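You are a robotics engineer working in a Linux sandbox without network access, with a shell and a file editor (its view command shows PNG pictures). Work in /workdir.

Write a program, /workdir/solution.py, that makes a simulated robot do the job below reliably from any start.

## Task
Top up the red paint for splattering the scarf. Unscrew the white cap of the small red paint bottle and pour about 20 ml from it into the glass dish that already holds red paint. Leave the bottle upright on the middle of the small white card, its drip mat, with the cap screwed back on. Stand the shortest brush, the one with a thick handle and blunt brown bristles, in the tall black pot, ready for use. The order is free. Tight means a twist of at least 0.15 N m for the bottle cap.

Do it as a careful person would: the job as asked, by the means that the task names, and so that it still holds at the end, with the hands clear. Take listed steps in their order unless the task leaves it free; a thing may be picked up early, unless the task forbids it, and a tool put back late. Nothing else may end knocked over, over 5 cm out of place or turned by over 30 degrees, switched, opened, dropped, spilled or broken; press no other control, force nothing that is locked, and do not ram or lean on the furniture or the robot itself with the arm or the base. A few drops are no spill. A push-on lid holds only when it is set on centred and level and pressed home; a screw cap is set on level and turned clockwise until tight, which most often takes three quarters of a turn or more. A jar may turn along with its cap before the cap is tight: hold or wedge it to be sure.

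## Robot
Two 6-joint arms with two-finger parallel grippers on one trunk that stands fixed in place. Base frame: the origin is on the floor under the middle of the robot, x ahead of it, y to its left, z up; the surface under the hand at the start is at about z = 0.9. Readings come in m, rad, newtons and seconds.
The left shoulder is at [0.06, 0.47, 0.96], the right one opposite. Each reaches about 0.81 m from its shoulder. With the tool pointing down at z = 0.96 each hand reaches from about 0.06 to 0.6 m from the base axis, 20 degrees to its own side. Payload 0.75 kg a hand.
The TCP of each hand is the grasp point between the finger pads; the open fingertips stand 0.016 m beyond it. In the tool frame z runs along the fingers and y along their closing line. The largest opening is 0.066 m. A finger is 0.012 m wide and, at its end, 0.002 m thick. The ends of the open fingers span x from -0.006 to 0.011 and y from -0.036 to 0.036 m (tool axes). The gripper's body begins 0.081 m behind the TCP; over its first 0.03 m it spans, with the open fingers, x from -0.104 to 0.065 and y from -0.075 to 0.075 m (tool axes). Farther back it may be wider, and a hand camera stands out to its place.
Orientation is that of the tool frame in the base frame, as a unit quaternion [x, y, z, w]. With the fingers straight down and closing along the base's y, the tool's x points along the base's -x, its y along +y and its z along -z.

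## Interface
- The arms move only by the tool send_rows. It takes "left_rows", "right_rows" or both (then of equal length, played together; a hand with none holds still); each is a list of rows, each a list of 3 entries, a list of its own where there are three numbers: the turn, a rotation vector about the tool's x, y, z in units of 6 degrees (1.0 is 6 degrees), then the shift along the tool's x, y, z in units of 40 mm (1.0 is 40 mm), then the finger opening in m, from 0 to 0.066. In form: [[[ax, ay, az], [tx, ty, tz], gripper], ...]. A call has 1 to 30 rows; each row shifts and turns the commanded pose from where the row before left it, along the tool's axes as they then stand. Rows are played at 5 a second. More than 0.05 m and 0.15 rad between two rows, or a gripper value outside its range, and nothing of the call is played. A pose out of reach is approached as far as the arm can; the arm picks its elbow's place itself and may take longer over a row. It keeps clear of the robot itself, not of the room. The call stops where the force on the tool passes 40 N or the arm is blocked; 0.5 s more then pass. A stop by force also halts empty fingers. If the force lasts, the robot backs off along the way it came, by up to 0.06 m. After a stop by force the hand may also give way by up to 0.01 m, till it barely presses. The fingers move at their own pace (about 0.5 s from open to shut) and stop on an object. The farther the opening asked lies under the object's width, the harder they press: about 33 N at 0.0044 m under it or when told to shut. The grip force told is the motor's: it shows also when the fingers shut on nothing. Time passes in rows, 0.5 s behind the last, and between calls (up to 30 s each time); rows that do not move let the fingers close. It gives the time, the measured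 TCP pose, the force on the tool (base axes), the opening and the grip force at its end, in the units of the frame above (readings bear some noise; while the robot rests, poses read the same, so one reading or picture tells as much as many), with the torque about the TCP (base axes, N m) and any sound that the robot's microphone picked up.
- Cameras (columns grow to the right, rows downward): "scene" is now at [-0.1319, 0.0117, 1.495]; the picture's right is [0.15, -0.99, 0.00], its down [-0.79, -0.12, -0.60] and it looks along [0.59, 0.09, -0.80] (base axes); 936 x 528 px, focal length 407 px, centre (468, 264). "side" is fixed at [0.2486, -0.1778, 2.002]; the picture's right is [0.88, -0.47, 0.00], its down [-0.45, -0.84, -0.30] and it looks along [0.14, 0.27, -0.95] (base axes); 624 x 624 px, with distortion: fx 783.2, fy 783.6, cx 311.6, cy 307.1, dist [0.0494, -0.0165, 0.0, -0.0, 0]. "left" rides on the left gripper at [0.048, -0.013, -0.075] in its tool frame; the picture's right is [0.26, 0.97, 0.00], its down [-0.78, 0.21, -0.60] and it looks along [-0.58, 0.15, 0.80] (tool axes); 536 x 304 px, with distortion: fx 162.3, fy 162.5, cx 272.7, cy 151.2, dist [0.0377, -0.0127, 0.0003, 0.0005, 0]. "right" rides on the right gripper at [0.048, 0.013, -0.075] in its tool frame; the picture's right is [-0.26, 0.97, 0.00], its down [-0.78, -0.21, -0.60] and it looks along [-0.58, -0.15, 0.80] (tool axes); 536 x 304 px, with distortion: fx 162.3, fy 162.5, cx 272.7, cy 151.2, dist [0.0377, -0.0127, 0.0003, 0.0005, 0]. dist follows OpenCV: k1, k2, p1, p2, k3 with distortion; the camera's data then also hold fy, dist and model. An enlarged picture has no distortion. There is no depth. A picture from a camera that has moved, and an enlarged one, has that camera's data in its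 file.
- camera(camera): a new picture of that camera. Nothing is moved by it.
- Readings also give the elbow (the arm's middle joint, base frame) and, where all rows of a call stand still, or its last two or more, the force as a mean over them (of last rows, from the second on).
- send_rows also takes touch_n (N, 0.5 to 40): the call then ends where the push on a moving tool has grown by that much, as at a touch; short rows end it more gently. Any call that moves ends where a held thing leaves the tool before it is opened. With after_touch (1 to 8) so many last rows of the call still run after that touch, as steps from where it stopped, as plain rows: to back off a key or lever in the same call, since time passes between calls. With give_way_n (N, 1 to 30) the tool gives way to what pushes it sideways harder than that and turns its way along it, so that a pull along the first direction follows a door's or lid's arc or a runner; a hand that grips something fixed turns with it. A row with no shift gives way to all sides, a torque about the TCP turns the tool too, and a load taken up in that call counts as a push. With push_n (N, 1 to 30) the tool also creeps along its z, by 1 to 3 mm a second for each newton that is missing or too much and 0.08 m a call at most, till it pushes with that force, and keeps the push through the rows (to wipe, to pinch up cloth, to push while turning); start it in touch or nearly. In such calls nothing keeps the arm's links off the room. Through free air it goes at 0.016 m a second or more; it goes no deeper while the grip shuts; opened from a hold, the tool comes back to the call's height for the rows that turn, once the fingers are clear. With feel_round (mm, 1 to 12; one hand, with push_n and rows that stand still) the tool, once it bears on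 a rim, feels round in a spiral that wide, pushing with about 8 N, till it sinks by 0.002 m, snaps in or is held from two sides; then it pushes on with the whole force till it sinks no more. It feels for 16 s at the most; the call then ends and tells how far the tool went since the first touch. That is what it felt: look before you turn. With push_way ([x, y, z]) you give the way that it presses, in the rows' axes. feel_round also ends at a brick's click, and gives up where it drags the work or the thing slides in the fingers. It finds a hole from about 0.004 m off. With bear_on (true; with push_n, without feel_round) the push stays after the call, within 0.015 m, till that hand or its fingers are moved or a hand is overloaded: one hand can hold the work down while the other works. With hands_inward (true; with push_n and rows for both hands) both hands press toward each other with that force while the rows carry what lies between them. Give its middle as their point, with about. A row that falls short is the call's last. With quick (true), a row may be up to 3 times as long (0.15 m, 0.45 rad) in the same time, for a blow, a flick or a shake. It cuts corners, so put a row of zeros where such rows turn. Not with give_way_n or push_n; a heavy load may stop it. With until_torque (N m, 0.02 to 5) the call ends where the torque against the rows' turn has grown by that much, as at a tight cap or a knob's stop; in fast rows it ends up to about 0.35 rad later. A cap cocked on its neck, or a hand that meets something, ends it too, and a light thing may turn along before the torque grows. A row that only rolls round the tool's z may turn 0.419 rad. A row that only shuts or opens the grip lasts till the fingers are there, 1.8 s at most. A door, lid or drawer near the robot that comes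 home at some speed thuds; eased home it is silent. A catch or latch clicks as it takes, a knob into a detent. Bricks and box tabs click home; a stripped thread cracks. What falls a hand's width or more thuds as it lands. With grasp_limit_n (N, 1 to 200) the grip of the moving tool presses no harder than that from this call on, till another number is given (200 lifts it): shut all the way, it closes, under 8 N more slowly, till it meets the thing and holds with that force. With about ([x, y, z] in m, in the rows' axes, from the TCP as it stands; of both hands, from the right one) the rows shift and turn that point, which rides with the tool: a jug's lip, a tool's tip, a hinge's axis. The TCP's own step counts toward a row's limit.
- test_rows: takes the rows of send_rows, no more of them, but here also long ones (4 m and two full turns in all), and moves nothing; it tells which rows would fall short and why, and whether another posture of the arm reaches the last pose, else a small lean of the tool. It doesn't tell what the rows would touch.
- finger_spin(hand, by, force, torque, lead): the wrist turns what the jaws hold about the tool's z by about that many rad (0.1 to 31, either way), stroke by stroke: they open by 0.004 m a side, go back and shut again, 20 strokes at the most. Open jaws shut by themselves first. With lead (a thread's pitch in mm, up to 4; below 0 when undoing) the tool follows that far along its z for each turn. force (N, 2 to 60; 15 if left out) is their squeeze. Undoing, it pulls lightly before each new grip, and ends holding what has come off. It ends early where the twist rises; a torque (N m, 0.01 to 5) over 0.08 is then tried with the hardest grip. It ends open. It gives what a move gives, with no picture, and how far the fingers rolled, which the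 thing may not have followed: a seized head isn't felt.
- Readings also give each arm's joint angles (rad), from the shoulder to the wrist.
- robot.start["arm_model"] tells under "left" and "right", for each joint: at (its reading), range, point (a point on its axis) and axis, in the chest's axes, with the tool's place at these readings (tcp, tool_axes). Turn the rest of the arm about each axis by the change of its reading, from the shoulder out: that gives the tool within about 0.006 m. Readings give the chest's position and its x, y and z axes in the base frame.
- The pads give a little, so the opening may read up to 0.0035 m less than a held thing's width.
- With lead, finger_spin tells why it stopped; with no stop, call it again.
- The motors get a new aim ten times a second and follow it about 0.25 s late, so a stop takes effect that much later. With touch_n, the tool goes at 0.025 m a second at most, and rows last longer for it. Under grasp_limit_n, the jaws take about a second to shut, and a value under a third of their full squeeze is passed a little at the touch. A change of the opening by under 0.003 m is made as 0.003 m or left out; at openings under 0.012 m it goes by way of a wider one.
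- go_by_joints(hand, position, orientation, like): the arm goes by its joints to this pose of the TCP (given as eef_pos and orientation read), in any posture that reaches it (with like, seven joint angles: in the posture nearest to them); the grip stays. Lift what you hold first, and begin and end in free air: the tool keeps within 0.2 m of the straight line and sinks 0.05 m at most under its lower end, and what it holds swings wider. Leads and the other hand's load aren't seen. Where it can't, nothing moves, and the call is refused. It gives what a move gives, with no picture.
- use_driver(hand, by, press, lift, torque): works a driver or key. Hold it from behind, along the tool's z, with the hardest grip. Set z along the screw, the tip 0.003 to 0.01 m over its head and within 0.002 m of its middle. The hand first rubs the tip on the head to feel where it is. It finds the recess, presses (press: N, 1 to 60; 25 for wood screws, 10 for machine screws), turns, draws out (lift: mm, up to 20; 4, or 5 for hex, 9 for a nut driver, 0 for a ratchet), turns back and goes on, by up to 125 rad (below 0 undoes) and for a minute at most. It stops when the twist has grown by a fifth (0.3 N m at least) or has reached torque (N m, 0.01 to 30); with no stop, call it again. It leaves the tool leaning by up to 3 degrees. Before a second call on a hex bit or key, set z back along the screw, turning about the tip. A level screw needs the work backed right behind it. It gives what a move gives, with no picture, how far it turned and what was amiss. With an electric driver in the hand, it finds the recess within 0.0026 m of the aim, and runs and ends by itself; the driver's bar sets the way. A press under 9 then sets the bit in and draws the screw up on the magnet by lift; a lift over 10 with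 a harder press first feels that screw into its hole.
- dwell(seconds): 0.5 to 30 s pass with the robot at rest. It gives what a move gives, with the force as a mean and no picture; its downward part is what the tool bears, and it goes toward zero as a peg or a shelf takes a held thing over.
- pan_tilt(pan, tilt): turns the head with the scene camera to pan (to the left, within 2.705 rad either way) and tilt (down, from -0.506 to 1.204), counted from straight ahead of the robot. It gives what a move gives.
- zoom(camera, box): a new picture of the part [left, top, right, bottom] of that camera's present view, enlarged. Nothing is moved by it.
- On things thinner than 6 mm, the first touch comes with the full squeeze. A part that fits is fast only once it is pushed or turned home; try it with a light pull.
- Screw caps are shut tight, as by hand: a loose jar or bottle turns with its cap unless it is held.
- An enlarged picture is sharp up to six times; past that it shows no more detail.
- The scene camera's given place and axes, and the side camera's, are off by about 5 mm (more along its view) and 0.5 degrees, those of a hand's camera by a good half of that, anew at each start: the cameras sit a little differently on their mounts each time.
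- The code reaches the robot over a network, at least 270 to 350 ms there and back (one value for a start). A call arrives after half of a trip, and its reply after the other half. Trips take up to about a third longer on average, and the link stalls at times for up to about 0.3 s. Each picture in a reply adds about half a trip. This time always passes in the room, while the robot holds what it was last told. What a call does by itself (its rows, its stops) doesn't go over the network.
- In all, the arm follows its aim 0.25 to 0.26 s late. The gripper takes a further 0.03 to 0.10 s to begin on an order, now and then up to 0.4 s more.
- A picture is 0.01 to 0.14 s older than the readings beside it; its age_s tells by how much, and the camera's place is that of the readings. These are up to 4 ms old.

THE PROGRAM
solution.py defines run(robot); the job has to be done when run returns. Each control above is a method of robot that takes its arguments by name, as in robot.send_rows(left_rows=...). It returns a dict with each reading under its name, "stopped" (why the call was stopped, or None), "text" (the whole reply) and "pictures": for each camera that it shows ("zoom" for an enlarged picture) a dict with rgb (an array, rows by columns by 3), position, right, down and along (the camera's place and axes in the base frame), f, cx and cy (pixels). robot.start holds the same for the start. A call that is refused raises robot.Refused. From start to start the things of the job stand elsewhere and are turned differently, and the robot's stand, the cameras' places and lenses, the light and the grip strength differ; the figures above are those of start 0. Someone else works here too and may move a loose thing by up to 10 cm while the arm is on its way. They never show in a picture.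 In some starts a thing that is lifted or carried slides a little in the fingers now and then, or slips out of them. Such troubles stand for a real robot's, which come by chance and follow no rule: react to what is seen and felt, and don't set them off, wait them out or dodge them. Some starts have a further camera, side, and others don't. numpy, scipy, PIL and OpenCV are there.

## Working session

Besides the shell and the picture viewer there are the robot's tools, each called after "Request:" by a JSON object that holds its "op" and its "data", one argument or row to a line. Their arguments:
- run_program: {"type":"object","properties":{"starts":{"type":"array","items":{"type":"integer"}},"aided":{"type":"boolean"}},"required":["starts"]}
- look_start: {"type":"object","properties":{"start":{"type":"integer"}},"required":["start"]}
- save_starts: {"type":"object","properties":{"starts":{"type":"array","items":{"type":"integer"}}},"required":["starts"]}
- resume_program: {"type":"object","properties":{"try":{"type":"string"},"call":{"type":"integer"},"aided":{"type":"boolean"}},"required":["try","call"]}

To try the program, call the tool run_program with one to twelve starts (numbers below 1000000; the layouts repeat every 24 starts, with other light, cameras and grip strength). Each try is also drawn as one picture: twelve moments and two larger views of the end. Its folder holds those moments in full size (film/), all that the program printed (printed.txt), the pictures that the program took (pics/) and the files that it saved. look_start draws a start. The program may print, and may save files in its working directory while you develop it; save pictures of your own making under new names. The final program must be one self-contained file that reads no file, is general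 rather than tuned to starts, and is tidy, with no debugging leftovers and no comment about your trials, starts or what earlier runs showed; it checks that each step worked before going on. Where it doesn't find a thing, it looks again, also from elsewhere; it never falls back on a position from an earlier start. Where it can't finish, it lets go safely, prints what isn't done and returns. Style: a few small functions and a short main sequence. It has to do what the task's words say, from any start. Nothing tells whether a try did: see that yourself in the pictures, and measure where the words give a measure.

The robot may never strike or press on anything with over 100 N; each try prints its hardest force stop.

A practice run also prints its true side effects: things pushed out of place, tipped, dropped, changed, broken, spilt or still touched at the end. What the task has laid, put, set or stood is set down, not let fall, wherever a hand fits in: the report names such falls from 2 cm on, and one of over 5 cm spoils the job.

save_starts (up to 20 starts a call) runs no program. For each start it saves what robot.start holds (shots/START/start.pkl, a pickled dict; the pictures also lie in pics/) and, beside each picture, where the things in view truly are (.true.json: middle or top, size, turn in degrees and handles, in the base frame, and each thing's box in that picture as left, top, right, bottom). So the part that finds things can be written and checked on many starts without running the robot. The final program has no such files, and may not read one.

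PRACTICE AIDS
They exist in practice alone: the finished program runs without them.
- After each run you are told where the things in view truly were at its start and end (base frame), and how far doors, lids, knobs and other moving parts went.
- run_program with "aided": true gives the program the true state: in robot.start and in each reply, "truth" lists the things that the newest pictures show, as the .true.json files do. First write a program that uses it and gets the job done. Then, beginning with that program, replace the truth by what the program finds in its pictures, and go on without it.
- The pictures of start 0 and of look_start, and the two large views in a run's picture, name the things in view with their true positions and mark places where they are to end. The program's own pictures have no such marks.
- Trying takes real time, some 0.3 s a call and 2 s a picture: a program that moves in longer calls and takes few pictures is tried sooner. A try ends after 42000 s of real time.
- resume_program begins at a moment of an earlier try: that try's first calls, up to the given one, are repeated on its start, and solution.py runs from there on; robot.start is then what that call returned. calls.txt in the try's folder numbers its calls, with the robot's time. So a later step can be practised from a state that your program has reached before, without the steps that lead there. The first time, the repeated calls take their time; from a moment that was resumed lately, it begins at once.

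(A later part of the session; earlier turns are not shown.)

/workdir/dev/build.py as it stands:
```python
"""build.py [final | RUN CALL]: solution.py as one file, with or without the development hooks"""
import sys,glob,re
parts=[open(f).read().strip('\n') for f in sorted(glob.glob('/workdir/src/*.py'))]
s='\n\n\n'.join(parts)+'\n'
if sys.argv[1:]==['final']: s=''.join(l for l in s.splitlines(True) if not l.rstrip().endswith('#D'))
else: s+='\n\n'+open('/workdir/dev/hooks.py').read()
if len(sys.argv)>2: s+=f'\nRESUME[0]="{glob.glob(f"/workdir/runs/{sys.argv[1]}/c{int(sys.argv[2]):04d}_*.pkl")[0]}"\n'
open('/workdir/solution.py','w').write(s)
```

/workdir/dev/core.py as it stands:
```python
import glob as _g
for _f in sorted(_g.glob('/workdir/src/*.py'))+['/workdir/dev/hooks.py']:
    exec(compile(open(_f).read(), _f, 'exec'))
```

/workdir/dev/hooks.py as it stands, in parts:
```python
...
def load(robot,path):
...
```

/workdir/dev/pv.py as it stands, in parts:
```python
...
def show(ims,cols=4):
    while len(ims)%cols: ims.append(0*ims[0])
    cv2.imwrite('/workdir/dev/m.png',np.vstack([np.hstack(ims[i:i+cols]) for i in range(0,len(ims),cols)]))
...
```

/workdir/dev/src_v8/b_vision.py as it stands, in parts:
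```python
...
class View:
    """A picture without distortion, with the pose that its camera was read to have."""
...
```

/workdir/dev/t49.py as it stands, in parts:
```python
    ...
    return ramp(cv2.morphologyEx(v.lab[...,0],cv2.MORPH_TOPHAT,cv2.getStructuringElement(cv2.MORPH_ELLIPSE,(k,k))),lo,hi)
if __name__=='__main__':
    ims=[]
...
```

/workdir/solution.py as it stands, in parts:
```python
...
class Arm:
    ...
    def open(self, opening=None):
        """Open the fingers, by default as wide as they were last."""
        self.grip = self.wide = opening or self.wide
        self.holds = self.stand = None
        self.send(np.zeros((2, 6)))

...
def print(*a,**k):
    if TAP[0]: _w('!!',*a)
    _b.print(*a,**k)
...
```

```bash
cd /workdir; sed -n '/c0321_pour/,$p' runs/049_start120/log.txt | grep -v " line " | cut -c1-200 | head -70
```

```text
== c0321_pour call 321 t 623.3
[331] search dish 0.9124 [0.494 0.254] (dish 0.98 0.93 0.93)
[331] pour plan 0.01104 0.03067 [ 0. 70.]
[335] level 0.9302 [[16.9 10.77] [24.6 5.173] [27.1 5.989]]
[335] poured 0
[337] slide 1.5 0.9556
[337] base -2.948 -2.455 0.0276 None
[340] slide -2 0.9409
[340] ready 43 0.8988 -0.002 [False False]
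[342] tilt 76 [-1.   1.9 -0.8 -6.1  2.2 -0. ] None
[344] level 0.907 [[16.9 10.78] [24.6 5.197] [27.1 5.925]]
[344] poured -0.002813
[346] slide -1.5 0.964
[346] base -1.449 -4.406 0.0269 None
[349] slide -0.5 0.9438
[349] ready 43 0.9092 -0.0005 [False False]
[351] tilt 82 [-1.3  1.9 -0.1  0.  -2.1 -3.4] None
[353] level 0.907 [[16.9 10.88] [24.7 5.087] [27.1 5.887]]
[353] poured -0.02317
[355] slide 0 0.9626
[355] base -1.449 -4.406 0.0269 None
[358] slide -0.5 0.9389
[358] ready 43 0.9056 -0.0005 [False False]
[360] tilt 88 [ 0.5  0.9 -2.1 -5.8 -0.3 -2.2] None
[362] level 0.907 [[18.9 11.26] [24.3 5.118] [27.1 6.101]]
[362] poured 6.124
[364] slide 2 0.9465
[364] base -3.448 -5.329 0.0266 None
[370] slide 0 0.9468
[370] base -3.448 -5.329 0.0266 None
[385] sink left 14.07 [ 0.1 -1.1  0.1] n=9 (0.0 -0.3 16.0) (0.0 -0.2 12.6) (-0.2 -0.1 10.8) (-0.2 -0.2 10.7) (-0.3 -0.1 10.7) (-0.3 -0.3 10.7) (-0.5 -0.4 10.7)
[387] regrip [-4.4  2.3] [-4.3  1.6] 0.873 None
[392] regripped 0.0283
[396] search dish 0.8449 [0.494 0.254] (dish 0.98 0.86 0.93)
[396] pour plan 0.01104 0.03068 [ 0. 70.]
[400] level 0.9535 [[19 11.21] [24.6 5.272] [27.1 5.964]]
[400] poured 6.22
[402] slide 10 0.5363
[402] base 23.99 -33.2 0.0164 None
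[408] slide -4 0.2966
[408] base 24 -33.19 0.0164 None
[432] send_rows STOPPED: stopped in row 1 (left hand): the force on the tool passed its limit at 40 N (the readings are from after the stop); the commanded pose is now the measured one
[432] sink left 31.61 [ 0.6 -3.3 -0.8] n=13 (-0.0 0.2 30.9) (0.1 0.2 30.8) (0.4 0.9 30.8) (0.4 0.9 30.7) (0.2 0.6 30.5) (0.2 0.4 30.5) (-0.5 0.3 30.5)
[434] regrip [0. 0.] [ 2.8 -1.6] 0 None
!! pour: the bottle does not stand where it was put
== c0440_pour call 440 t 855.8
[444] search table edge 0.9888 [ 0.242 -0.446] (tabl 0.99 1.00 0.99)
[445] search card 0.9978 [0.426 0.109] (card 1.00 1.00 1.00)
[446] search pot 0.8249 [ 0.45  -0.097] (pot 0.90 0.92 0.75) (pot 0.88 0.92 0.75)
[447] search dish 0.8676 [0.494 0.254] (dish 0.98 0.88 0.93)
[448] search open bottle 0.786 [ 0.304 -0.165] (open 0.95 0.83 0.94)
[453] look bottle [[[ 1.9 -2.5] 0.9032]]
[460] look bottle [[[-0.196  0.312] 0.7065]]
[471] grasp bottle left 0.0297 32.7
[476] held open bottle [ -1.8   0.5  -0.6  -1.1 -19.6   1.7] 0.8365 None
[480] held open bottle [ 0.   0.1 -0.   0.8 -1.2 -1.2] 0.8706 None
[500] sink left 17.75 [-0.037 -0.394 -0.517] n=11 (-0.4 -0.2 20.8) (-0.3 -0.1 19.7) (-0.3 -0.3 19.6) (-0.7 -0.7 18.5) (-0.4 -0.6 18.5) (-0.3 0.0 15.5) (-0.3 -0.2 15.0)
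[510] search table edge 0.9791 [ 0.242 -0.402] (tabl 0.99 0.90 0.97) (tabl 0.98 0.89 0.97) (tabl 0.98 0.99 0.98) (tabl 0.98 1.00 0.98)
[511] search card 0.9978 [0.426 0.109] (card 1.00 1.00 1.00)
[512] search pot 0.8969 [ 0.45  -0.097] (pot 0.91 0.99 0.74)
[513] search dish 0.8667 [0.494 0.254] (dish 0.98 0.88 0.93)
[514] search open bottle 0.7856 [ 0.277 -0.156] (open 0.93 0.84 0.93)
[521] look bottle [[[ 0.    -0.235] 0.75] [[ 0.019 -0.054] 0.8785]]
[530] look bottle [[[-0.     0.157] 0.6739] [[0.007 0.181] 0.8598]]
[534] grasp bottle left 0.0283 33.3
[538] search dish 0.8898 [0.494 0.254] (dish 0.98 0.91 0.93)
[538] pour plan 0.01103 0.03119 [ 0. 70.]
[542] level 0.907 [[18.9 11.11] [24.3 5.184] [27.1 6.036]]
[542] poured 6.106
[544] slide 3 0.9512
```

Request:
{"op": "resume_program", "data": {
  "try": "049_start120",
  "call": 321
}}

```text
start 120: the program ran to its end; ended at 1226 s after 335 calls; force stops 0; side effects: none; picture: runs/050_start120/film.png
truly, at the start (base frame, m): paint bottle middle [0.501, 0.1, 0.948], turned -90.0 degrees; red paint dish middle [0.494, 0.255, 0.918], turned 154.0 degrees; blank gift card middle [0.425, 0.11, 0.9], turned 0.0 degrees; stencil brush middle [0.272, 0.103, 0.907], turned 101.0 degrees; brush pot middle [0.448, -0.097, 0.962], turned -63.0 degrees; bottle cap middle [0.502, 0.1, 0.988], turned -90.0 degrees
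truly, at the end (base frame, m): paint bottle middle [0.423, 0.109, 0.948], turned -111.0 degrees; red paint dish middle [0.494, 0.255, 0.918], turned 154.0 degrees; blank gift card middle [0.425, 0.11, 0.9], turned 0.0 degrees; stencil brush middle [0.45, -0.084, 0.98], turned 74.0 degrees; brush pot middle [0.448, -0.097, 0.962], turned -63.0 degrees
The job is done.
```

```bash
cd /workdir; grep -v " line " runs/050_start120/log.txt | cut -c1-200 | head -90
```

```text
== c0321_pour call 321 t None
[331] slide 1.5 0.9484
[331] base -2.948 -2.455 0.0276 None
[333] search dish 0.89 [0.494 0.254] (dish 0.98 0.91 0.93)
[333] pour plan 0.01104 0.0309 [ 0. 70.]
[337] level 0.9302 [[16.9 11.23] [24.2 5.34] [27.1 6.163]]
[337] poured 0
[339] slide 0 0.9537
[339] base -2.948 -2.455 0.0276 None
[342] slide -2 0.9453
[342] ready 38 0.8891 -0.002 [False False]
[344] tilt 76 [-0.4  1.3 -0.7 -4.3  0.1 -0. ] None
[348] level 0.8837 [[16.9 11.26] [24.7 5.373] [27.1 6.235]]
[348] poured -0.01142
[350] slide -1.5 0.9628
[350] base -1.449 -4.406 0.0269 None
[353] slide -0.5 0.9449
[353] ready 39 0.8951 -0.0005 [False False]
[355] tilt 82 [-0.5  2.6 -0.8 -2.2 -0.2 10.9] None
[359] level 0.907 [[16.9 11.2] [24.7 5.379] [27.2 6.112]]
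[359] poured -0.004232
[361] slide 0.5 0.9591
[361] base -1.948 -4.423 0.0269 None
[364] slide -1 0.9504
[364] ready 38 0.8976 -0.001 [False False]
[366] tilt 88 [ 0.4  0.8 -1.2 -2.6 -1.3 -2.8] None
[370] level 0.907 [[19.1 11.81] [24.7 5.367] [27.1 6.244]]
[370] poured 6.725
[372] slide 1.5 0.95
[372] base -3.448 -5.329 0.0266 None
[377] slide -5.5 0.986
[377] base 2.049 -5.149 0.0266 None
[396] sink left 16.95 [ 0.102 -0.429 -0.978] n=11 (-0.2 -0.1 25.8) (-0.2 -0.1 25.7) (-0.1 -0.0 25.0) (-0.2 -0.2 23.0) (-0.1 -0.0 20.0) (0.1 -0.2 17.0) (-0.0 0.3 15.2)
[398] regrip [-4.8  2.3] [-4.8  2.2] 0.8462 None
[405] regripped 0.0283
[409] slide -4 0
[409] base 23.99 -1.195 0.0276 None
[413] slide -29.5 0.3064
[413] base 24 -1.195 0.0276 None
[428] sink left 20.54 [ 0.852 -1.006  0.291] n=10 (0.5 0.8 19.4) (0.6 0.6 18.3) (0.3 0.1 18.3) (0.4 0.0 18.3) (0.4 0.0 18.3) (0.3 -0.0 18.5) (0.3 -0.1 18.5)
[430] regrip [ 5.6 -0.7] [ 7.  -1.4] 0.7812 None
[436] regripped 0.028
[440] slide 1 0.9738
[440] base -0.9994 -1.176 0.0276 None
[442] search dish 0.7995 [0.494 0.254] (dish 0.98 0.81 0.93)
[442] pour plan 0.01105 0.02896 [ 0. 70.]
[446] level 0.8605 [[19.1 11.71] [24.7 5.289] [27.2 6.256]]
[446] poured 6.723
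[448] slide -0.5 0.9638
[448] base -0.4997 -1.16 0.0276 None
[451] slide -0.5 0.9146
[451] ready 46 0.9123 -0.0005 [False False]
[453] tilt 87.11 [ 0.   1.7 -0.2  1.1  0.7 -7.1] None
[457] level 0.8605 [[19.5 12.03] [24.7 5.37] [27.1 6.326]]
[457] poured 8.008
[459] slide 0 0.971
[459] base -0.4997 -1.16 0.0276 None
[462] slide -0.5 0.9068
[462] ready 47 0.9228 -0.0005 [False False]
[464] tilt 91.71 [-1.8  0.4 -1.4 -0.1  2.  -0.5] None
[468] level 0.8837 [[21.7 12.49] [27.3 6.319]]
[468] poured 14.68
[470] slide 0.5 0.9718
[470] base -0.9994 -1.176 0.0276 None
[473] slide -0.5 0.9022
[473] ready 43 0.9157 -0.0005 [False False]
[475] tilt 93.63 [-0.6  1.7 -1.5 -5.1 -1.5 -3.2] None
[479] level 0.8605 [[23.1 12.9] [27.2 6.335]]
[479] poured 18.97
== c0479_close_bottle call 479 t 937.3
[484] slide 0 0.9691
[484] base -0.9994 -1.176 0.0276 None
[502] sink left 13.67 [ 0.526  0.035 -0.802] n=11 (-0.7 -0.6 24.4) (-0.6 -0.7 23.7) (0.4 -0.2 18.1) (0.7 -0.1 17.6) (0.8 -0.0 15.6) (0.8 -0.3 12.7) (0.9 0.0 10.8)
[504] regrip [-0.8  1.8] [-0.3  1.4] 0.9206 None
[509] regripped 0.0287
[512] held cap [  0.6  -1.8  -1.6   1.4 -52.6  -0.5] 0.8864 None
[524] pair [0.6683 0.7877] [ 0.8 -2.3 39. ] [-0.011  0.001  1.   ] [-0.041 -0.014  0.999] 0.9031
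[531] pair [0.6585 0.8322] [ 1.4  1.3 35.6] [-0.008  0.     1.   ] [-0.013 -0.017  1.   ] 0.9027
[542] sink right 2.681 [ 0.401 -0.266  0.122] n=10 (-0.2 -1.3 4.7) (-0.2 0.4 3.7) (-0.5 0.2 1.9) (-0.2 0.5 1.5) (-0.1 0.6 0.8) (-0.2 0.4 0.1) (-0.1 -0.1 -1.5)
[547] pair [0.6186 0.8712] [-0.4 -0.5 23.2] [-0.011  0.     1.   ] [-0.015 -0.023  1.   ] 0.9023
[556] sink right 0.1798 [0.498 0.449 0.227] n=8 (0.1 -0.2 7.2) (0.2 -0.3 6.7) (-0.0 -0.4 5.2) (0.4 -0.2 4.4) (0.1 -0.4 2.6) (0.1 -0.4 1.4) (-0.6 0.3 -0.7)
[561] pair [0.6062 0.8451] [-0.2  0.1  9.6] [0.006 0.014 1.   ] [-0.007 -0.027  1.   ] 0.9032
[567] sink right 1.484 [-0.066  0.343 -0.108] n=5 (-0.4 -0.7 4.0) (0.3 -0.1 3.4) (0.0 -0.0 2.0) (-0.1 -0.0 1.6) (0.6 -0.7 -0.5)
[572] pair [0.5746 0.8593] [ 0.8 -0.   1.1] [-0.004 -0.012  1.   ] [-0.022 -0.034  0.999] 0.9032
[573] tighten 2.991 0.06847 False
[574] send_rows STOPPED: stopped in row 20 (right hand): the torque grew by the amount asked; the commanded pose is now the measured one
[575] tighten 4.822 0.5664 True
[580] pair [0.6194 0.8203] [ 1.1  0.5 -0.8] [-0.016 -0.03   0.999] [-0.005 -0.022  1.   ] 0.9017
== c0583_free_hands call 583 t 1082.6
== c0592_place_bottle call 592 t 1120.4
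```

```bash
cd /workdir; cp -r src dev/src_v9; python dev/build.py final; wc solution.py; grep -n "#D\|log(\|truth\|print(" solution.py; cat > dev/lint.py <<'E'
import ast,builtins,symtable,collections,re
s=open('/workdir/solution.py').read(); t=ast.parse(s)
top=symtable.symtable(s,'s','exec')
defined={x.get_name() for x in top.get_symbols() if x.is_assigned() or x.is_imported() or x.is_namespace()}
used=collections.Counter(n.id for n in ast.walk(t) if isinstance(n,ast.Name) and isinstance(n.ctx,ast.Load))
print('unused globals',[d for d in defined if not used[d]])
def walk(tb):
    for x in tb.get_symbols():
        if x.is_global() and x.is_referenced() and x.get_name() not in defined and not hasattr(builtins,x.get_name()): print('undefined',x.get_name(),tb.get_name())
    if tb.get_type()=='function':
        def refs(b): return {x.get_name() for x in b.get_symbols() if x.is_referenced()}|{n for c in b.get_children() for n in refs(c)}
        r=refs(tb)
        for x in tb.get_symbols():
            if x.is_local() and x.get_name() not in r and x.get_name()[0] not in '_.': print('unused local',x.get_name(),tb.get_name())
    for c in tb.get_children(): walk(c)
walk(top)
attrs=collections.Counter(n.attr for n in ast.walk(t) if isinstance(n,ast.Attribute) and isinstance(n.ctx,ast.Load))
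for c in t.body:
    if isinstance(c,ast.ClassDef):
        for f in c.body:
            if isinstance(f,ast.FunctionDef) and not attrs[f.name] and f.name[0]!='_': print('unused method',f.name)
print('attrs never read',{n.attr for n in ast.walk(t) if isinstance(n,ast.Attribute) and isinstance(n.ctx,ast.Store) and not attrs[n.attr]})
print('longest line',max(map(len,s.splitlines())),'longest funcs',sorted([(n.end_lineno-n.lineno+1,n.name) for n in ast.walk(t) if isinstance(n,ast.FunctionDef)])[-6:])
E
python dev/lint.py; python -c "import solution"; tail -32 solution.py
```

```text
 1840 11013 85165 solution.py
170:    """The readings of the joints, elbow up, that put the tool at T when they lie short of the truth by the offsets."""
450:    light = np.log(sample(view.rgb, view.project(points)) + 6.0)
467:    light = np.log(cv2.GaussianBlur(view.rgb, (0, 0), 0.8).astype(np.float32) + 6)
1822:            print(f"{step.__name__}: {trouble}")
1840:    print("Not done: " + ", ".join(undone) if undone else "The job is done.")
unused globals ['run']
unused local offsets postures
unused local upper postures
unused local s postures
unused local bend postures
unused local gap polygon
unused local eye lambda
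unused local x misses
unused local x overlay_matches
unused local k genexpr
unused local eye lambda
unused local radius upper_side
unused local leg route
unused local reach fit_poses
unused local roll fit_poses
unused local share fit_poses
unused local enlarge survey
unused local clearance lookouts
unused local sighting adjust
unused local clearance best_way
unused local grip plan_put
unused local place plan_put
unused local grips take_lying
unused local plan_use take_lying
unused local pot plan_stand
unused local pose plan_stand
unused local pitch plan_reach
unused local roll plan_reach
unused local point plan_reach
unused local arm straight_down
unused local point straight_down
attrs never read set()
longest line 136 longest funcs [(21, 'fit_poses'), (21, 'revolved'), (22, 'lookouts'), (22, 'pour_portions'), (28, 'route'), (34, 'adjust')]
    withdraw(cell, cell.right)
    if cell.left.stand is not None:
        stand_held_bottle(cell)
    withdraw(cell, cell.left)


def attempt(cell, step, tries=5):
    """Do a step, recovering from mishaps in between. Tells whether it worked."""
    for _ in range(tries):
        try:
            step(cell)
            return True
        except (Trouble, cell.robot.Refused) as trouble:
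            print(f"{step.__name__}: {trouble}")
            recover(cell)
    return False


def run(robot):
    cell = Cell(robot)
    ready = attempt(cell, prepare)
    brush = ready and attempt(cell, stand_brush)
    cell.loose.remove("brush")
    opened = ready and attempt(cell, open_bottle)
    poured = opened and attempt(cell, pour)
    closed = opened and attempt(cell, close_bottle)
    clear = attempt(cell, free_hands)
    placed = ready and clear and (closed or not opened) and attempt(cell, place_bottle)
    results = {"standing the brush in the pot": brush, "pouring the paint": poured, "screwing the cap back on": closed,
               "standing the bottle on the card": placed, "taking the hands clear": clear}
    undone = [what for what, done in results.items() if not done]
    print("Not done: " + ", ".join(undone) if undone else "The job is done.")
```

Request:
{"op": "run_program", "data": {
  "starts": [124,125,126,127,130,131,132,133,134,135,136,137]
}}

```text
start 124: the program ran to its end; ended at 1045 s after 592 calls; force stops 0; side effects: none; picture: runs/051_start124/film.png
truly, at the start (base frame, m): paint bottle middle [0.501, 0.1, 0.948], turned -90.0 degrees; red paint dish middle [0.571, 0.157, 0.918], turned -167.0 degrees; blank gift card middle [0.425, 0.11, 0.9], turned 0.0 degrees; stencil brush middle [0.327, -0.108, 0.907], turned 80.0 degrees; brush pot middle [0.478, -0.041, 0.962], turned -53.0 degrees; bottle cap middle [0.502, 0.1, 0.988], turned -90.0 degrees
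truly, at the end (base frame, m): paint bottle middle [0.423, 0.109, 0.948], turned -100.0 degrees; red paint dish middle [0.571, 0.157, 0.918], turned -167.0 degrees; blank gift card middle [0.425, 0.11, 0.9], turned 0.0 degrees; stencil brush middle [0.492, -0.033, 0.98], turned 22.0 degrees; brush pot middle [0.478, -0.041, 0.962], turned -53.0 degrees
stand_brush: the right arm was stopped (stopped in row 4 (right hand): the held thing left the tool; the commanded pose is now the measured one)
The job is done.

start 125: the program ran to its end; ended at 1984 s after 1178 calls; force stops 0; side effects: none; picture: runs/051_start125/film.png
truly, at the start (base frame, m): paint bottle middle [0.501, -0.1, 0.948], turned -90.0 degrees; red paint dish middle [0.455, 0.106, 0.918], turned -177.0 degrees; blank gift card middle [0.425, -0.09, 0.9], turned 0.0 degrees; stencil brush middle [0.286, -0.13, 0.907], turned -91.0 degrees; brush pot middle [0.606, -0.131, 0.962], turned 43.0 degrees; bottle cap middle [0.502, -0.1, 0.988], turned -90.0 degrees
truly, at the end (base frame, m): paint bottle middle [0.425, -0.09, 0.948], turned -85.0 degrees; red paint dish middle [0.455, 0.106, 0.918], turned -177.0 degrees; blank gift card middle [0.425, -0.09, 0.9], turned 0.0 degrees; stencil brush middle [0.601, -0.135, 0.977], turned -153.0 degrees; brush pot middle [0.606, -0.131, 0.962], turned 43.0 degrees
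close_bottle: the cap does not go onto the neck
The job is done.

start 126: the program ran to its end; ended at 1048 s after 590 calls; force stops 0; side effects: none; picture: runs/051_start126/film.png
truly, at the start (base frame, m): paint bottle middle [0.501, 0.0, 0.948], turned -90.0 degrees; red paint dish middle [0.399, 0.151, 0.918], turned 138.0 degrees; blank gift card middle [0.425, 0.01, 0.9], turned 0.0 degrees; stencil brush middle [0.307, -0.007, 0.907], turned 69.0 degrees; brush pot middle [0.438, -0.14, 0.962], turned -79.0 degrees
truly, at the end (base frame, m): paint bottle middle [0.425, 0.009, 0.948], turned -157.0 degrees; red paint dish middle [0.399, 0.151, 0.918], turned 138.0 degrees; blank gift card middle [0.425, 0.01, 0.9], turned 0.0 degrees; stencil brush middle [0.448, -0.136, 0.978], turned 16.0 degrees; brush pot middle [0.438, -0.14, 0.962], turned -79.0 degrees
stand_brush: the brush is not where it was
The job is done.

start 127: the program ran to its end; ended at 994 s after 548 calls; force stops 0; side effects: none; picture: runs/051_start127/film.png
truly, at the start (base frame, m): paint bottle middle [0.551, -0.1, 0.948], turned -90.0 degrees; red paint dish middle [0.444, 0.075, 0.918], turned -58.0 degrees; blank gift card middle [0.475, -0.09, 0.9], turned 0.0 degrees; stencil brush middle [0.373, -0.268, 0.907], turned 47.0 degrees; brush pot middle [0.526, -0.233, 0.962], turned 112.0 degrees; bottle cap middle [0.552, -0.1, 0.988], turned -90.0 degrees
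truly, at the end (base frame, m): paint bottle middle [0.474, -0.092, 0.948], turned -32.0 degrees; red paint dish middle [0.444, 0.075, 0.918], turned -58.0 degrees; blank gift card middle [0.476, -0.09, 0.9], turned 0.0 degrees; stencil brush middle [0.525, -0.23, 0.975], turned 56.0 degrees; brush pot middle [0.526, -0.233, 0.962], turned 112.0 degrees
The job is done.

start 130: the program ran to its end; ended at 1061 s after 623 calls; force stops 0; side effects: none; picture: runs/051_start130/film.png
truly, at the start (base frame, m): paint bottle middle [0.501, -0.1, 0.948], turned -90.0 degrees; red paint dish middle [0.414, 0.039, 0.918], turned -77.0 degrees; blank gift card middle [0.425, -0.09, 0.9], turned 0.0 degrees; stencil brush middle [0.313, -0.252, 0.907], turned -16.0 degrees; brush pot middle [0.626, -0.147, 0.962], turned -14.0 degrees
truly, at the end (base frame, m): paint bottle middle [0.425, -0.089, 0.948], turned -88.0 degrees; red paint dish middle [0.414, 0.039, 0.918], turned -77.0 degrees; blank gift card middle [0.425, -0.09, 0.9], turned 0.0 degrees; stencil brush middle [0.619, -0.146, 0.977], turned -171.0 degrees; brush pot middle [0.626, -0.147, 0.962], turned -14.0 degrees
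The job is done.

start 131: the program ran to its end; ended at 955 s after 531 calls; force stops 0; side effects: none; picture: runs/051_start131/film.png
truly, at the start (base frame, m): paint bottle middle [0.501, 0.1, 0.948], turned -90.0 degrees; red paint dish middle [0.366, 0.21, 0.918], turned 168.0 degrees; blank gift card middle [0.425, 0.11, 0.9], turned 0.0 degrees; stencil brush middle [0.316, -0.032, 0.907], turned -43.0 degrees; brush pot middle [0.613, 0.052, 0.962], turned 104.0 degrees; bottle cap middle [0.502, 0.1, 0.988], turned -90.0 degrees
truly, at the end (base frame, m): paint bottle middle [0.424, 0.11, 0.948], turned -122.0 degrees; red paint dish middle [0.366, 0.21, 0.918], turned 168.0 degrees; blank gift card middle [0.425, 0.11, 0.9], turned 0.0 degrees; stencil brush middle [0.613, 0.041, 0.978], turned -67.0 degrees; brush pot middle [0.613, 0.052, 0.962], turned 104.0 degrees
The job is done.

start 132: the program ran to its end; ended at 1053 s after 593 calls; force stops 0; side effects: none; picture: runs/051_start132/film.png
truly, at the start (base frame, m): paint bottle middle [0.601, -0.1, 0.948], turned -90.0 degrees; red paint dish middle [0.509, 0.068, 0.918], turned -121.0 degrees; blank gift card middle [0.525, -0.09, 0.9], turned 0.0 degrees; stencil brush middle [0.378, -0.105, 0.907], turned 71.0 degrees; brush pot middle [0.572, -0.336, 0.962], turned 100.0 degrees; bottle cap middle [0.602, -0.1, 0.988], turned -90.0 degrees
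truly, at the end (base frame, m): paint bottle middle [0.524, -0.089, 0.948], turned -163.0 degrees; red paint dish middle [0.509, 0.068, 0.918], turned -121.0 degrees; blank gift card middle [0.525, -0.09, 0.9], turned 0.0 degrees; stencil brush middle [0.583, -0.34, 0.979], turned -9.0 degrees; brush pot middle [0.572, -0.336, 0.962], turned 100.0 degrees
The job is done.

start 133: the program ran to its end; ended at 1205 s after 671 calls; force stops 0; side effects: none; picture: runs/051_start133/film.png
truly, at the start (base frame, m): paint bottle middle [0.501, 0.1, 0.948], turned -90.0 degrees; red paint dish middle [0.371, 0.254, 0.918], turned 108.0 degrees; blank gift card middle [0.425, 0.11, 0.9], turned 0.0 degrees; stencil brush middle [0.32, -0.014, 0.907], turned 64.0 degrees; brush pot middle [0.474, -0.116, 0.962], turned -160.0 degrees; test sheet middle [0.66, 0.46, 0.9], its own corners [[0.56, 0.612, 0.9], [0.55, 0.315, 0.9], [0.76, 0.308, 0.9], [0.77, 0.605, 0.902]], 100% lying open
truly, at the end (base frame, m): paint bottle middle [0.425, 0.111, 0.948], turned -117.0 degrees; red paint dish middle [0.371, 0.254, 0.918], turned 108.0 degrees; blank gift card middle [0.425, 0.11, 0.9], turned 0.0 degrees; stencil brush middle [0.489, -0.111, 0.98], turned 17.0 degrees; brush pot middle [0.474, -0.116, 0.962], turned -160.0 degrees
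stand_brush: the right arm was stopped (stopped in row 10 (right hand): the held thing left the tool; the commanded pose is now the measured one)
The job is done.

start 134: the program ran to its end; ended at 1170 s after 672 calls; force stops 0; side effects: none; picture: runs/051_start134/film.png
truly, at the start (base frame, m): paint bottle middle [0.501, -0.1, 0.948], turned -90.0 degrees; red paint dish middle [0.449, 0.014, 0.918], turned -139.0 degrees; blank gift card middle [0.425, -0.09, 0.9], turned 0.0 degrees; stencil brush middle [0.301, -0.178, 0.907], turned 61.0 degrees; brush pot middle [0.579, -0.113, 0.962], turned 94.0 degrees
truly, at the end (base frame, m): paint bottle middle [0.422, -0.09, 0.948], turned -51.0 degrees; red paint dish middle [0.449, 0.014, 0.918], turned -139.0 degrees; blank gift card middle [0.425, -0.09, 0.9], turned 0.0 degrees; stencil brush middle [0.594, -0.102, 0.981], turned 26.0 degrees; brush pot middle [0.579, -0.113, 0.962], turned 94.0 degrees
stand_brush: the brush is not where it was
The job is done.

start 135: the program ran to its end; ended at 1012 s after 553 calls; force stops 0; side effects: none; picture: runs/051_start135/film.png
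truly, at the start (base frame, m): paint bottle middle [0.501, -0.1, 0.948], turned -90.0 degrees; red paint dish middle [0.381, 0.074, 0.918], turned 17.0 degrees; blank gift card middle [0.425, -0.09, 0.9], turned 0.0 degrees; stencil brush middle [0.384, -0.288, 0.907], turned 94.0 degrees; brush pot middle [0.514, -0.197, 0.962], turned 83.0 degrees; bottle cap middle [0.502, -0.1, 0.988], turned -90.0 degrees; yellow paint dish middle [0.631, -0.262, 0.918], turned 70.0 degrees
truly, at the end (base frame, m): paint bottle middle [0.423, -0.091, 0.948], turned -83.0 degrees; red paint dish middle [0.381, 0.074, 0.918], turned 17.0 degrees; blank gift card middle [0.425, -0.09, 0.9], turned 0.0 degrees; stencil brush middle [0.526, -0.198, 0.979], turned -9.0 degrees; brush pot middle [0.514, -0.197, 0.962], turned 83.0 degrees
stand_brush: the brush is not where it was
The job is done.

start 136: the program ran to its end; ended at 1012 s after 556 calls; force stops 0; side effects: none; picture: runs/051_start136/film.png
truly, at the start (base frame, m): paint bottle middle [0.501, 0.1, 0.948], turned -90.0 degrees; red paint dish middle [0.358, 0.22, 0.918], turned 128.0 degrees; blank gift card middle [0.425, 0.11, 0.9], turned 0.0 degrees; stencil brush middle [0.322, -0.001, 0.907], turned -34.0 degrees; brush pot middle [0.445, -0.07, 0.962], turned 1.0 degrees; test sheet middle [0.66, 0.46, 0.9], its own corners [[0.56, 0.612, 0.9], [0.55, 0.315, 0.9], [0.76, 0.308, 0.9], [0.77, 0.605, 0.902]], 100% lying open
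truly, at the end (base frame, m): paint bottle middle [0.426, 0.109, 0.948], turned -59.0 degrees; red paint dish middle [0.358, 0.22, 0.918], turned 128.0 degrees; blank gift card middle [0.425, 0.11, 0.9], turned 0.0 degrees; stencil brush middle [0.454, -0.054, 0.981], turned 57.0 degrees; brush pot middle [0.445, -0.07, 0.962], turned 1.0 degrees
The job is done.

start 137: the program ran to its end; ended at 1075 s after 603 calls; force stops 0; side effects: none; picture: runs/051_start137/film.png
truly, at the start (base frame, m): paint bottle middle [0.501, 0.0, 0.948], turned -90.0 degrees; red paint dish middle [0.557, 0.086, 0.918], turned -66.0 degrees; blank gift card middle [0.425, 0.01, 0.9], turned 0.0 degrees; stencil brush middle [0.287, -0.085, 0.907], turned 48.0 degrees; brush pot middle [0.486, -0.121, 0.962], turned -50.0 degrees
truly, at the end (base frame, m): paint bottle middle [0.424, 0.011, 0.948], turned -94.0 degrees; red paint dish middle [0.557, 0.086, 0.918], turned -66.0 degrees; blank gift card middle [0.425, 0.01, 0.9], turned 0.0 degrees; stencil brush middle [0.487, -0.107, 0.98], turned 76.0 degrees; brush pot middle [0.486, -0.121, 0.962], turned -51.0 degrees
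The job is done.
```

```bash
cd /workdir; cp solution.py dev/final_051.py; ls runs/051_start125 | head; ls runs/051_start125/pics | wc -l; ls runs/051_start125/pics | tail -5; head -5 runs/051_start125/calls.txt | cut -c1-300; cat dev/pv.py; cat dev/t59.py
```

```text
calls.txt
film
film.png
pics
printed.txt
solution.py
656
994_left.png
996_right.json
996_right.png
997_zoom.json
997_zoom.png
1 2.2 s send_rows
2 9.0 s send_rows
3 11.6 s send_rows
4 13.0 s pan_tilt
5 13.5 s camera
"""views rebuilt from a run's saved pictures"""
from core import *
import json,glob,re
def pic(run,call):
    cs=[int(l.split()[0]) for l in open(f'/workdir/runs/{run}/calls.txt') if l.split()[-1] in('camera','zoom')]
    fs=sorted([f for f in glob.glob(f'/workdir/runs/{run}/pics/*.png') if not f.split('/')[-1].startswith('000')],key=lambda f:int(f.split('/')[-1].split('_')[0]))
    first=min(int(f.split('/')[-1][1:5]) for f in glob.glob(f'/workdir/runs/{run}/c0*.pkl')); cs=[c for c in cs if c>first]
    assert len(cs)>=len(fs),(len(cs),len(fs))
    f=fs[cs.index(call)]; d=json.load(open(f[:-4]+'.json'))
    d={k:(np.array(v) if isinstance(v,list) else v) for k,v in d.items()}; d['rgb']=cv2.imread(f)[...,::-1].copy(); return d,f.split('_')[-1][:-4]
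def cell_at(run,call):
    fs=[f for f in sorted(glob.glob(f'/workdir/runs/{run}/c*.pkl')) if int(f.split('/')[-1][1:5])<=call]
    return load(None,fs[-1]),pickle.load(open(fs[-1],'rb'))[3]
def mount(hand):
    s=pickle.load(open('/workdir/shots/0/start.pkl','rb')); R=shift(*s[hand+'_eef_pos']); R[:3,:3]=Rotation.from_quat(s[hand+'_orientation']).as_matrix()
    return inv(R)@View(s['pictures'][hand]).read
def mount_of(run,hand):
    s=pickle.load(open(f'/workdir/shots/{run.split("start")[1]}/start.pkl','rb')); R=shift(*s[hand+'_eef_pos']); R[:3,:3]=Rotation.from_quat(s[hand+'_orientation']).as_matrix()
    return inv(R)@View(s['pictures'][hand]).read
def hand_view(run,call,cell,opening):
    d,hand=pic(run,call); v=View(d); arm=getattr(cell,hand)
    arm.read=v.read@inv(mount_of(run,hand)); arm.q=min(postures(hand,arm.read,0),key=lambda q:abs(q[3])); arm.opening=opening; arm.holds=None
    v.pose=arm.camera_pose(arm.q,v.read,arm.error)
    v.blockers=carry(inv(v.pose),arm.balls())+[0,0,0,2*MM]; v.blockers=v.blockers[v.blockers[:,2]>v.blockers[:,3]+5*MM]
    return v,arm
def scene_view(run,call,cell):
    d,_=pic(run,call); v=View(d); v.pose=v.read@motion(cell.head); return v
def lines(run,pat):
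    return [(int(m.group(1)),m.group(2)) for m in re.finditer(r'^\[(\d+)\] ((?:'+pat+').*)$',open(f'/workdir/runs/{run}/log.txt').read(),re.M)]
def overlay(v,outline,pose,size=400,text=''):
    pts,px,nr=expected_edges(v,outline,inv(v.pose)@pose); im=v.rgb[...,::-1].copy()
    if len(px):
        e,ok=nearest_edges(v,px,nr,3); hit=ok&(np.linalg.norm(e-px,axis=1)<1.5)
        for a,h in zip(px,hit): cv2.circle(im,tuple(np.round(a*8).astype(int)),10,(0,255,0) if h else (255,0,255),-1,cv2.LINE_AA,3)
    c=(px.min(0)+px.max(0))/2 if len(px) else v.size/2; h=int(min(max(100,np.ptp(px,axis=0).max()*.7 if len(px) else 999),v.size[1]/2))
    c=np.clip(c,h,v.size-h).astype(int)
    im=cv2.resize(im[c[1]-h:c[1]+h,c[0]-h:c[0]+h],(size,size),interpolation=cv2.INTER_AREA); cv2.putText(im,text,(5,20),0,.6,(0,255,255),2); return im
def show(ims,cols=4):
    while len(ims)%cols: ims.append(0*ims[0])
    cv2.imwrite('/workdir/dev/m.png',np.vstack([np.hstack(ims[i:i+cols]) for i in range(0,len(ims),cols)]))
def overview_before(run,call,cell):
    cs=[int(l.split()[0]) for l in open(f'/workdir/runs/{run}/calls.txt') if l.split()[-1]=='zoom' and int(l.split()[0])<=call]
    for c in cs[::-1]:
        d,_=pic(run,c)
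        if d['f']<1100: return c,scene_view(run,c,cell)
from pv import *
res=[]
for run in sorted(p.split('/')[-1] for n in ('040','042','047','049') for p in glob.glob(f'/workdir/runs/{n}_start*')):
    try:
        L=lines(run,'search dish'); cell,_=cell_at(run,9999); P=lines(run,'poured')
        if len(P)<2: continue
        a,b=(scene_view(run,c,cell) for c in (L[1][0],L[-1][0]))
    except Exception as e: print(run,repr(e)); continue
    d=cell.places['dish'][:3,3]; X,Y=np.meshgrid(np.arange(80,-80,-.5),np.arange(150,-150,-.5),indexing='ij')
    pts=d+np.stack([X,Y,0*X],-1)*MM
    A,B=(sample(v.lab,v.project(pts)) for v in (a,b)); da=B[...,1]-A[...,1]; da-=np.median(da)
    ok=a.inside(a.project(pts))&b.inside(b.project(pts))&(A[...,1]-np.median(A[...,1])<6)&(np.hypot(X-25,Y)>50)&(np.hypot(X,Y)>40)
    m=((da>3.5)&ok).astype(np.uint8); n,lab,st,_=cv2.connectedComponentsWithStats(m)
    ar=[s[4]/4 for s in st[1:] if 6<s[4]<1200 and max(s[2],s[3])<3*min(s[2],s[3])+6]
    im=sample(b.rgb,b.project(pts))[...,::-1].copy(); cv2.putText(im,f'{run} {sum(ar):.0f}',(5,20),0,.6,(0,255,255),2)
    res.append((sum(ar),len(ar),run,im))
res.sort(key=lambda r:-r[0]); print([(round(r[0]),r[1],r[2][4:]) for r in res]); show([r[3] for r in res[:12]],3)
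```

View /workdir/runs/051_start125/film.png

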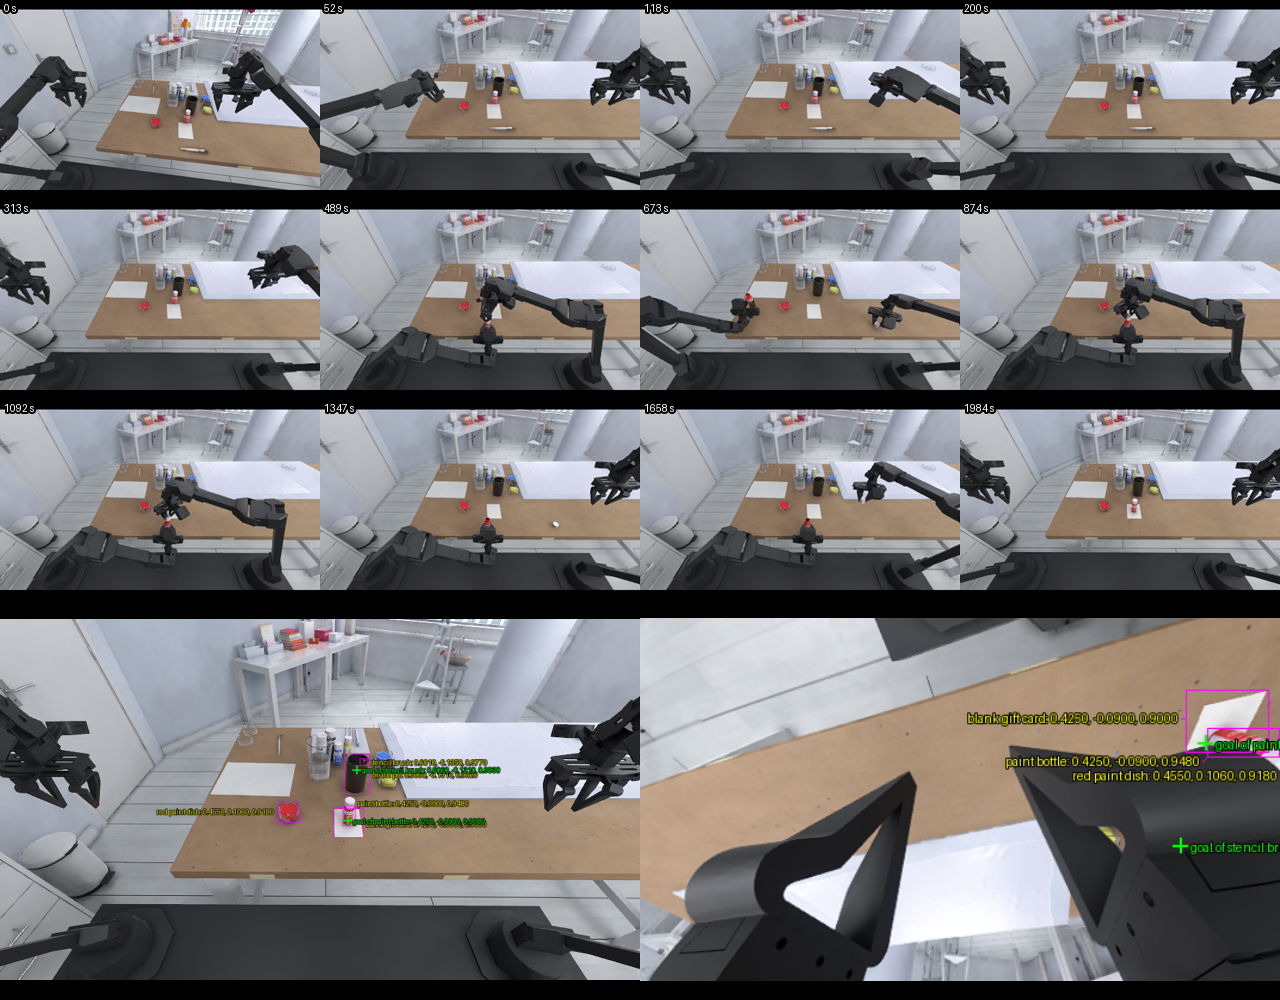

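```bash
cd /workdir/dev; cat > t60.py <<'E'
from pv import *
import sys
def pics(run):
    calls=[l.split() for l in open(f'/workdir/runs/{run}/calls.txt')]
    cs=[(int(l[0]),float(l[1])) for l in calls if l[-1] in('camera','zoom')]
    fs=sorted([f for f in glob.glob(f'/workdir/runs/{run}/pics/*.png') if not f.split('/')[-1].startswith('000')],key=lambda f:int(f.split('/')[-1].split('_')[0]))
    assert len(cs)==len(fs),(len(cs),len(fs))
    return [(c,t,f,json.load(open(f[:-4]+'.json'))) for (c,t),f in zip(cs,fs)]
def vw(p):
    d={k:(np.array(v) if isinstance(v,list) else v) for k,v in p[3].items()}; d['rgb']=cv2.imread(p[2])[...,::-1].copy(); return View(d)
if __name__=='__main__':
    P=pics(sys.argv[1]); ims=[]
    for i,p in enumerate(P):
        if i>1 and p[2].endswith('zoom.png') and P[i-1][2].endswith('right.png') and P[i-2][2].endswith('left.png'):
            im=cv2.imread(p[2]); h,w=im.shape[:2]; im=cv2.resize(im[:,w//2-int(h*.3):w//2+int(h*.3)],(180,300),interpolation=cv2.INTER_AREA)
            cv2.putText(im,f'{p[0]} {p[1]:.0f}s',(3,15),0,.5,(0,255,255),2); ims.append(im)
    print(len(ims)); show(ims,9)
E
python t60.py 051_start125
```

```text
37
```

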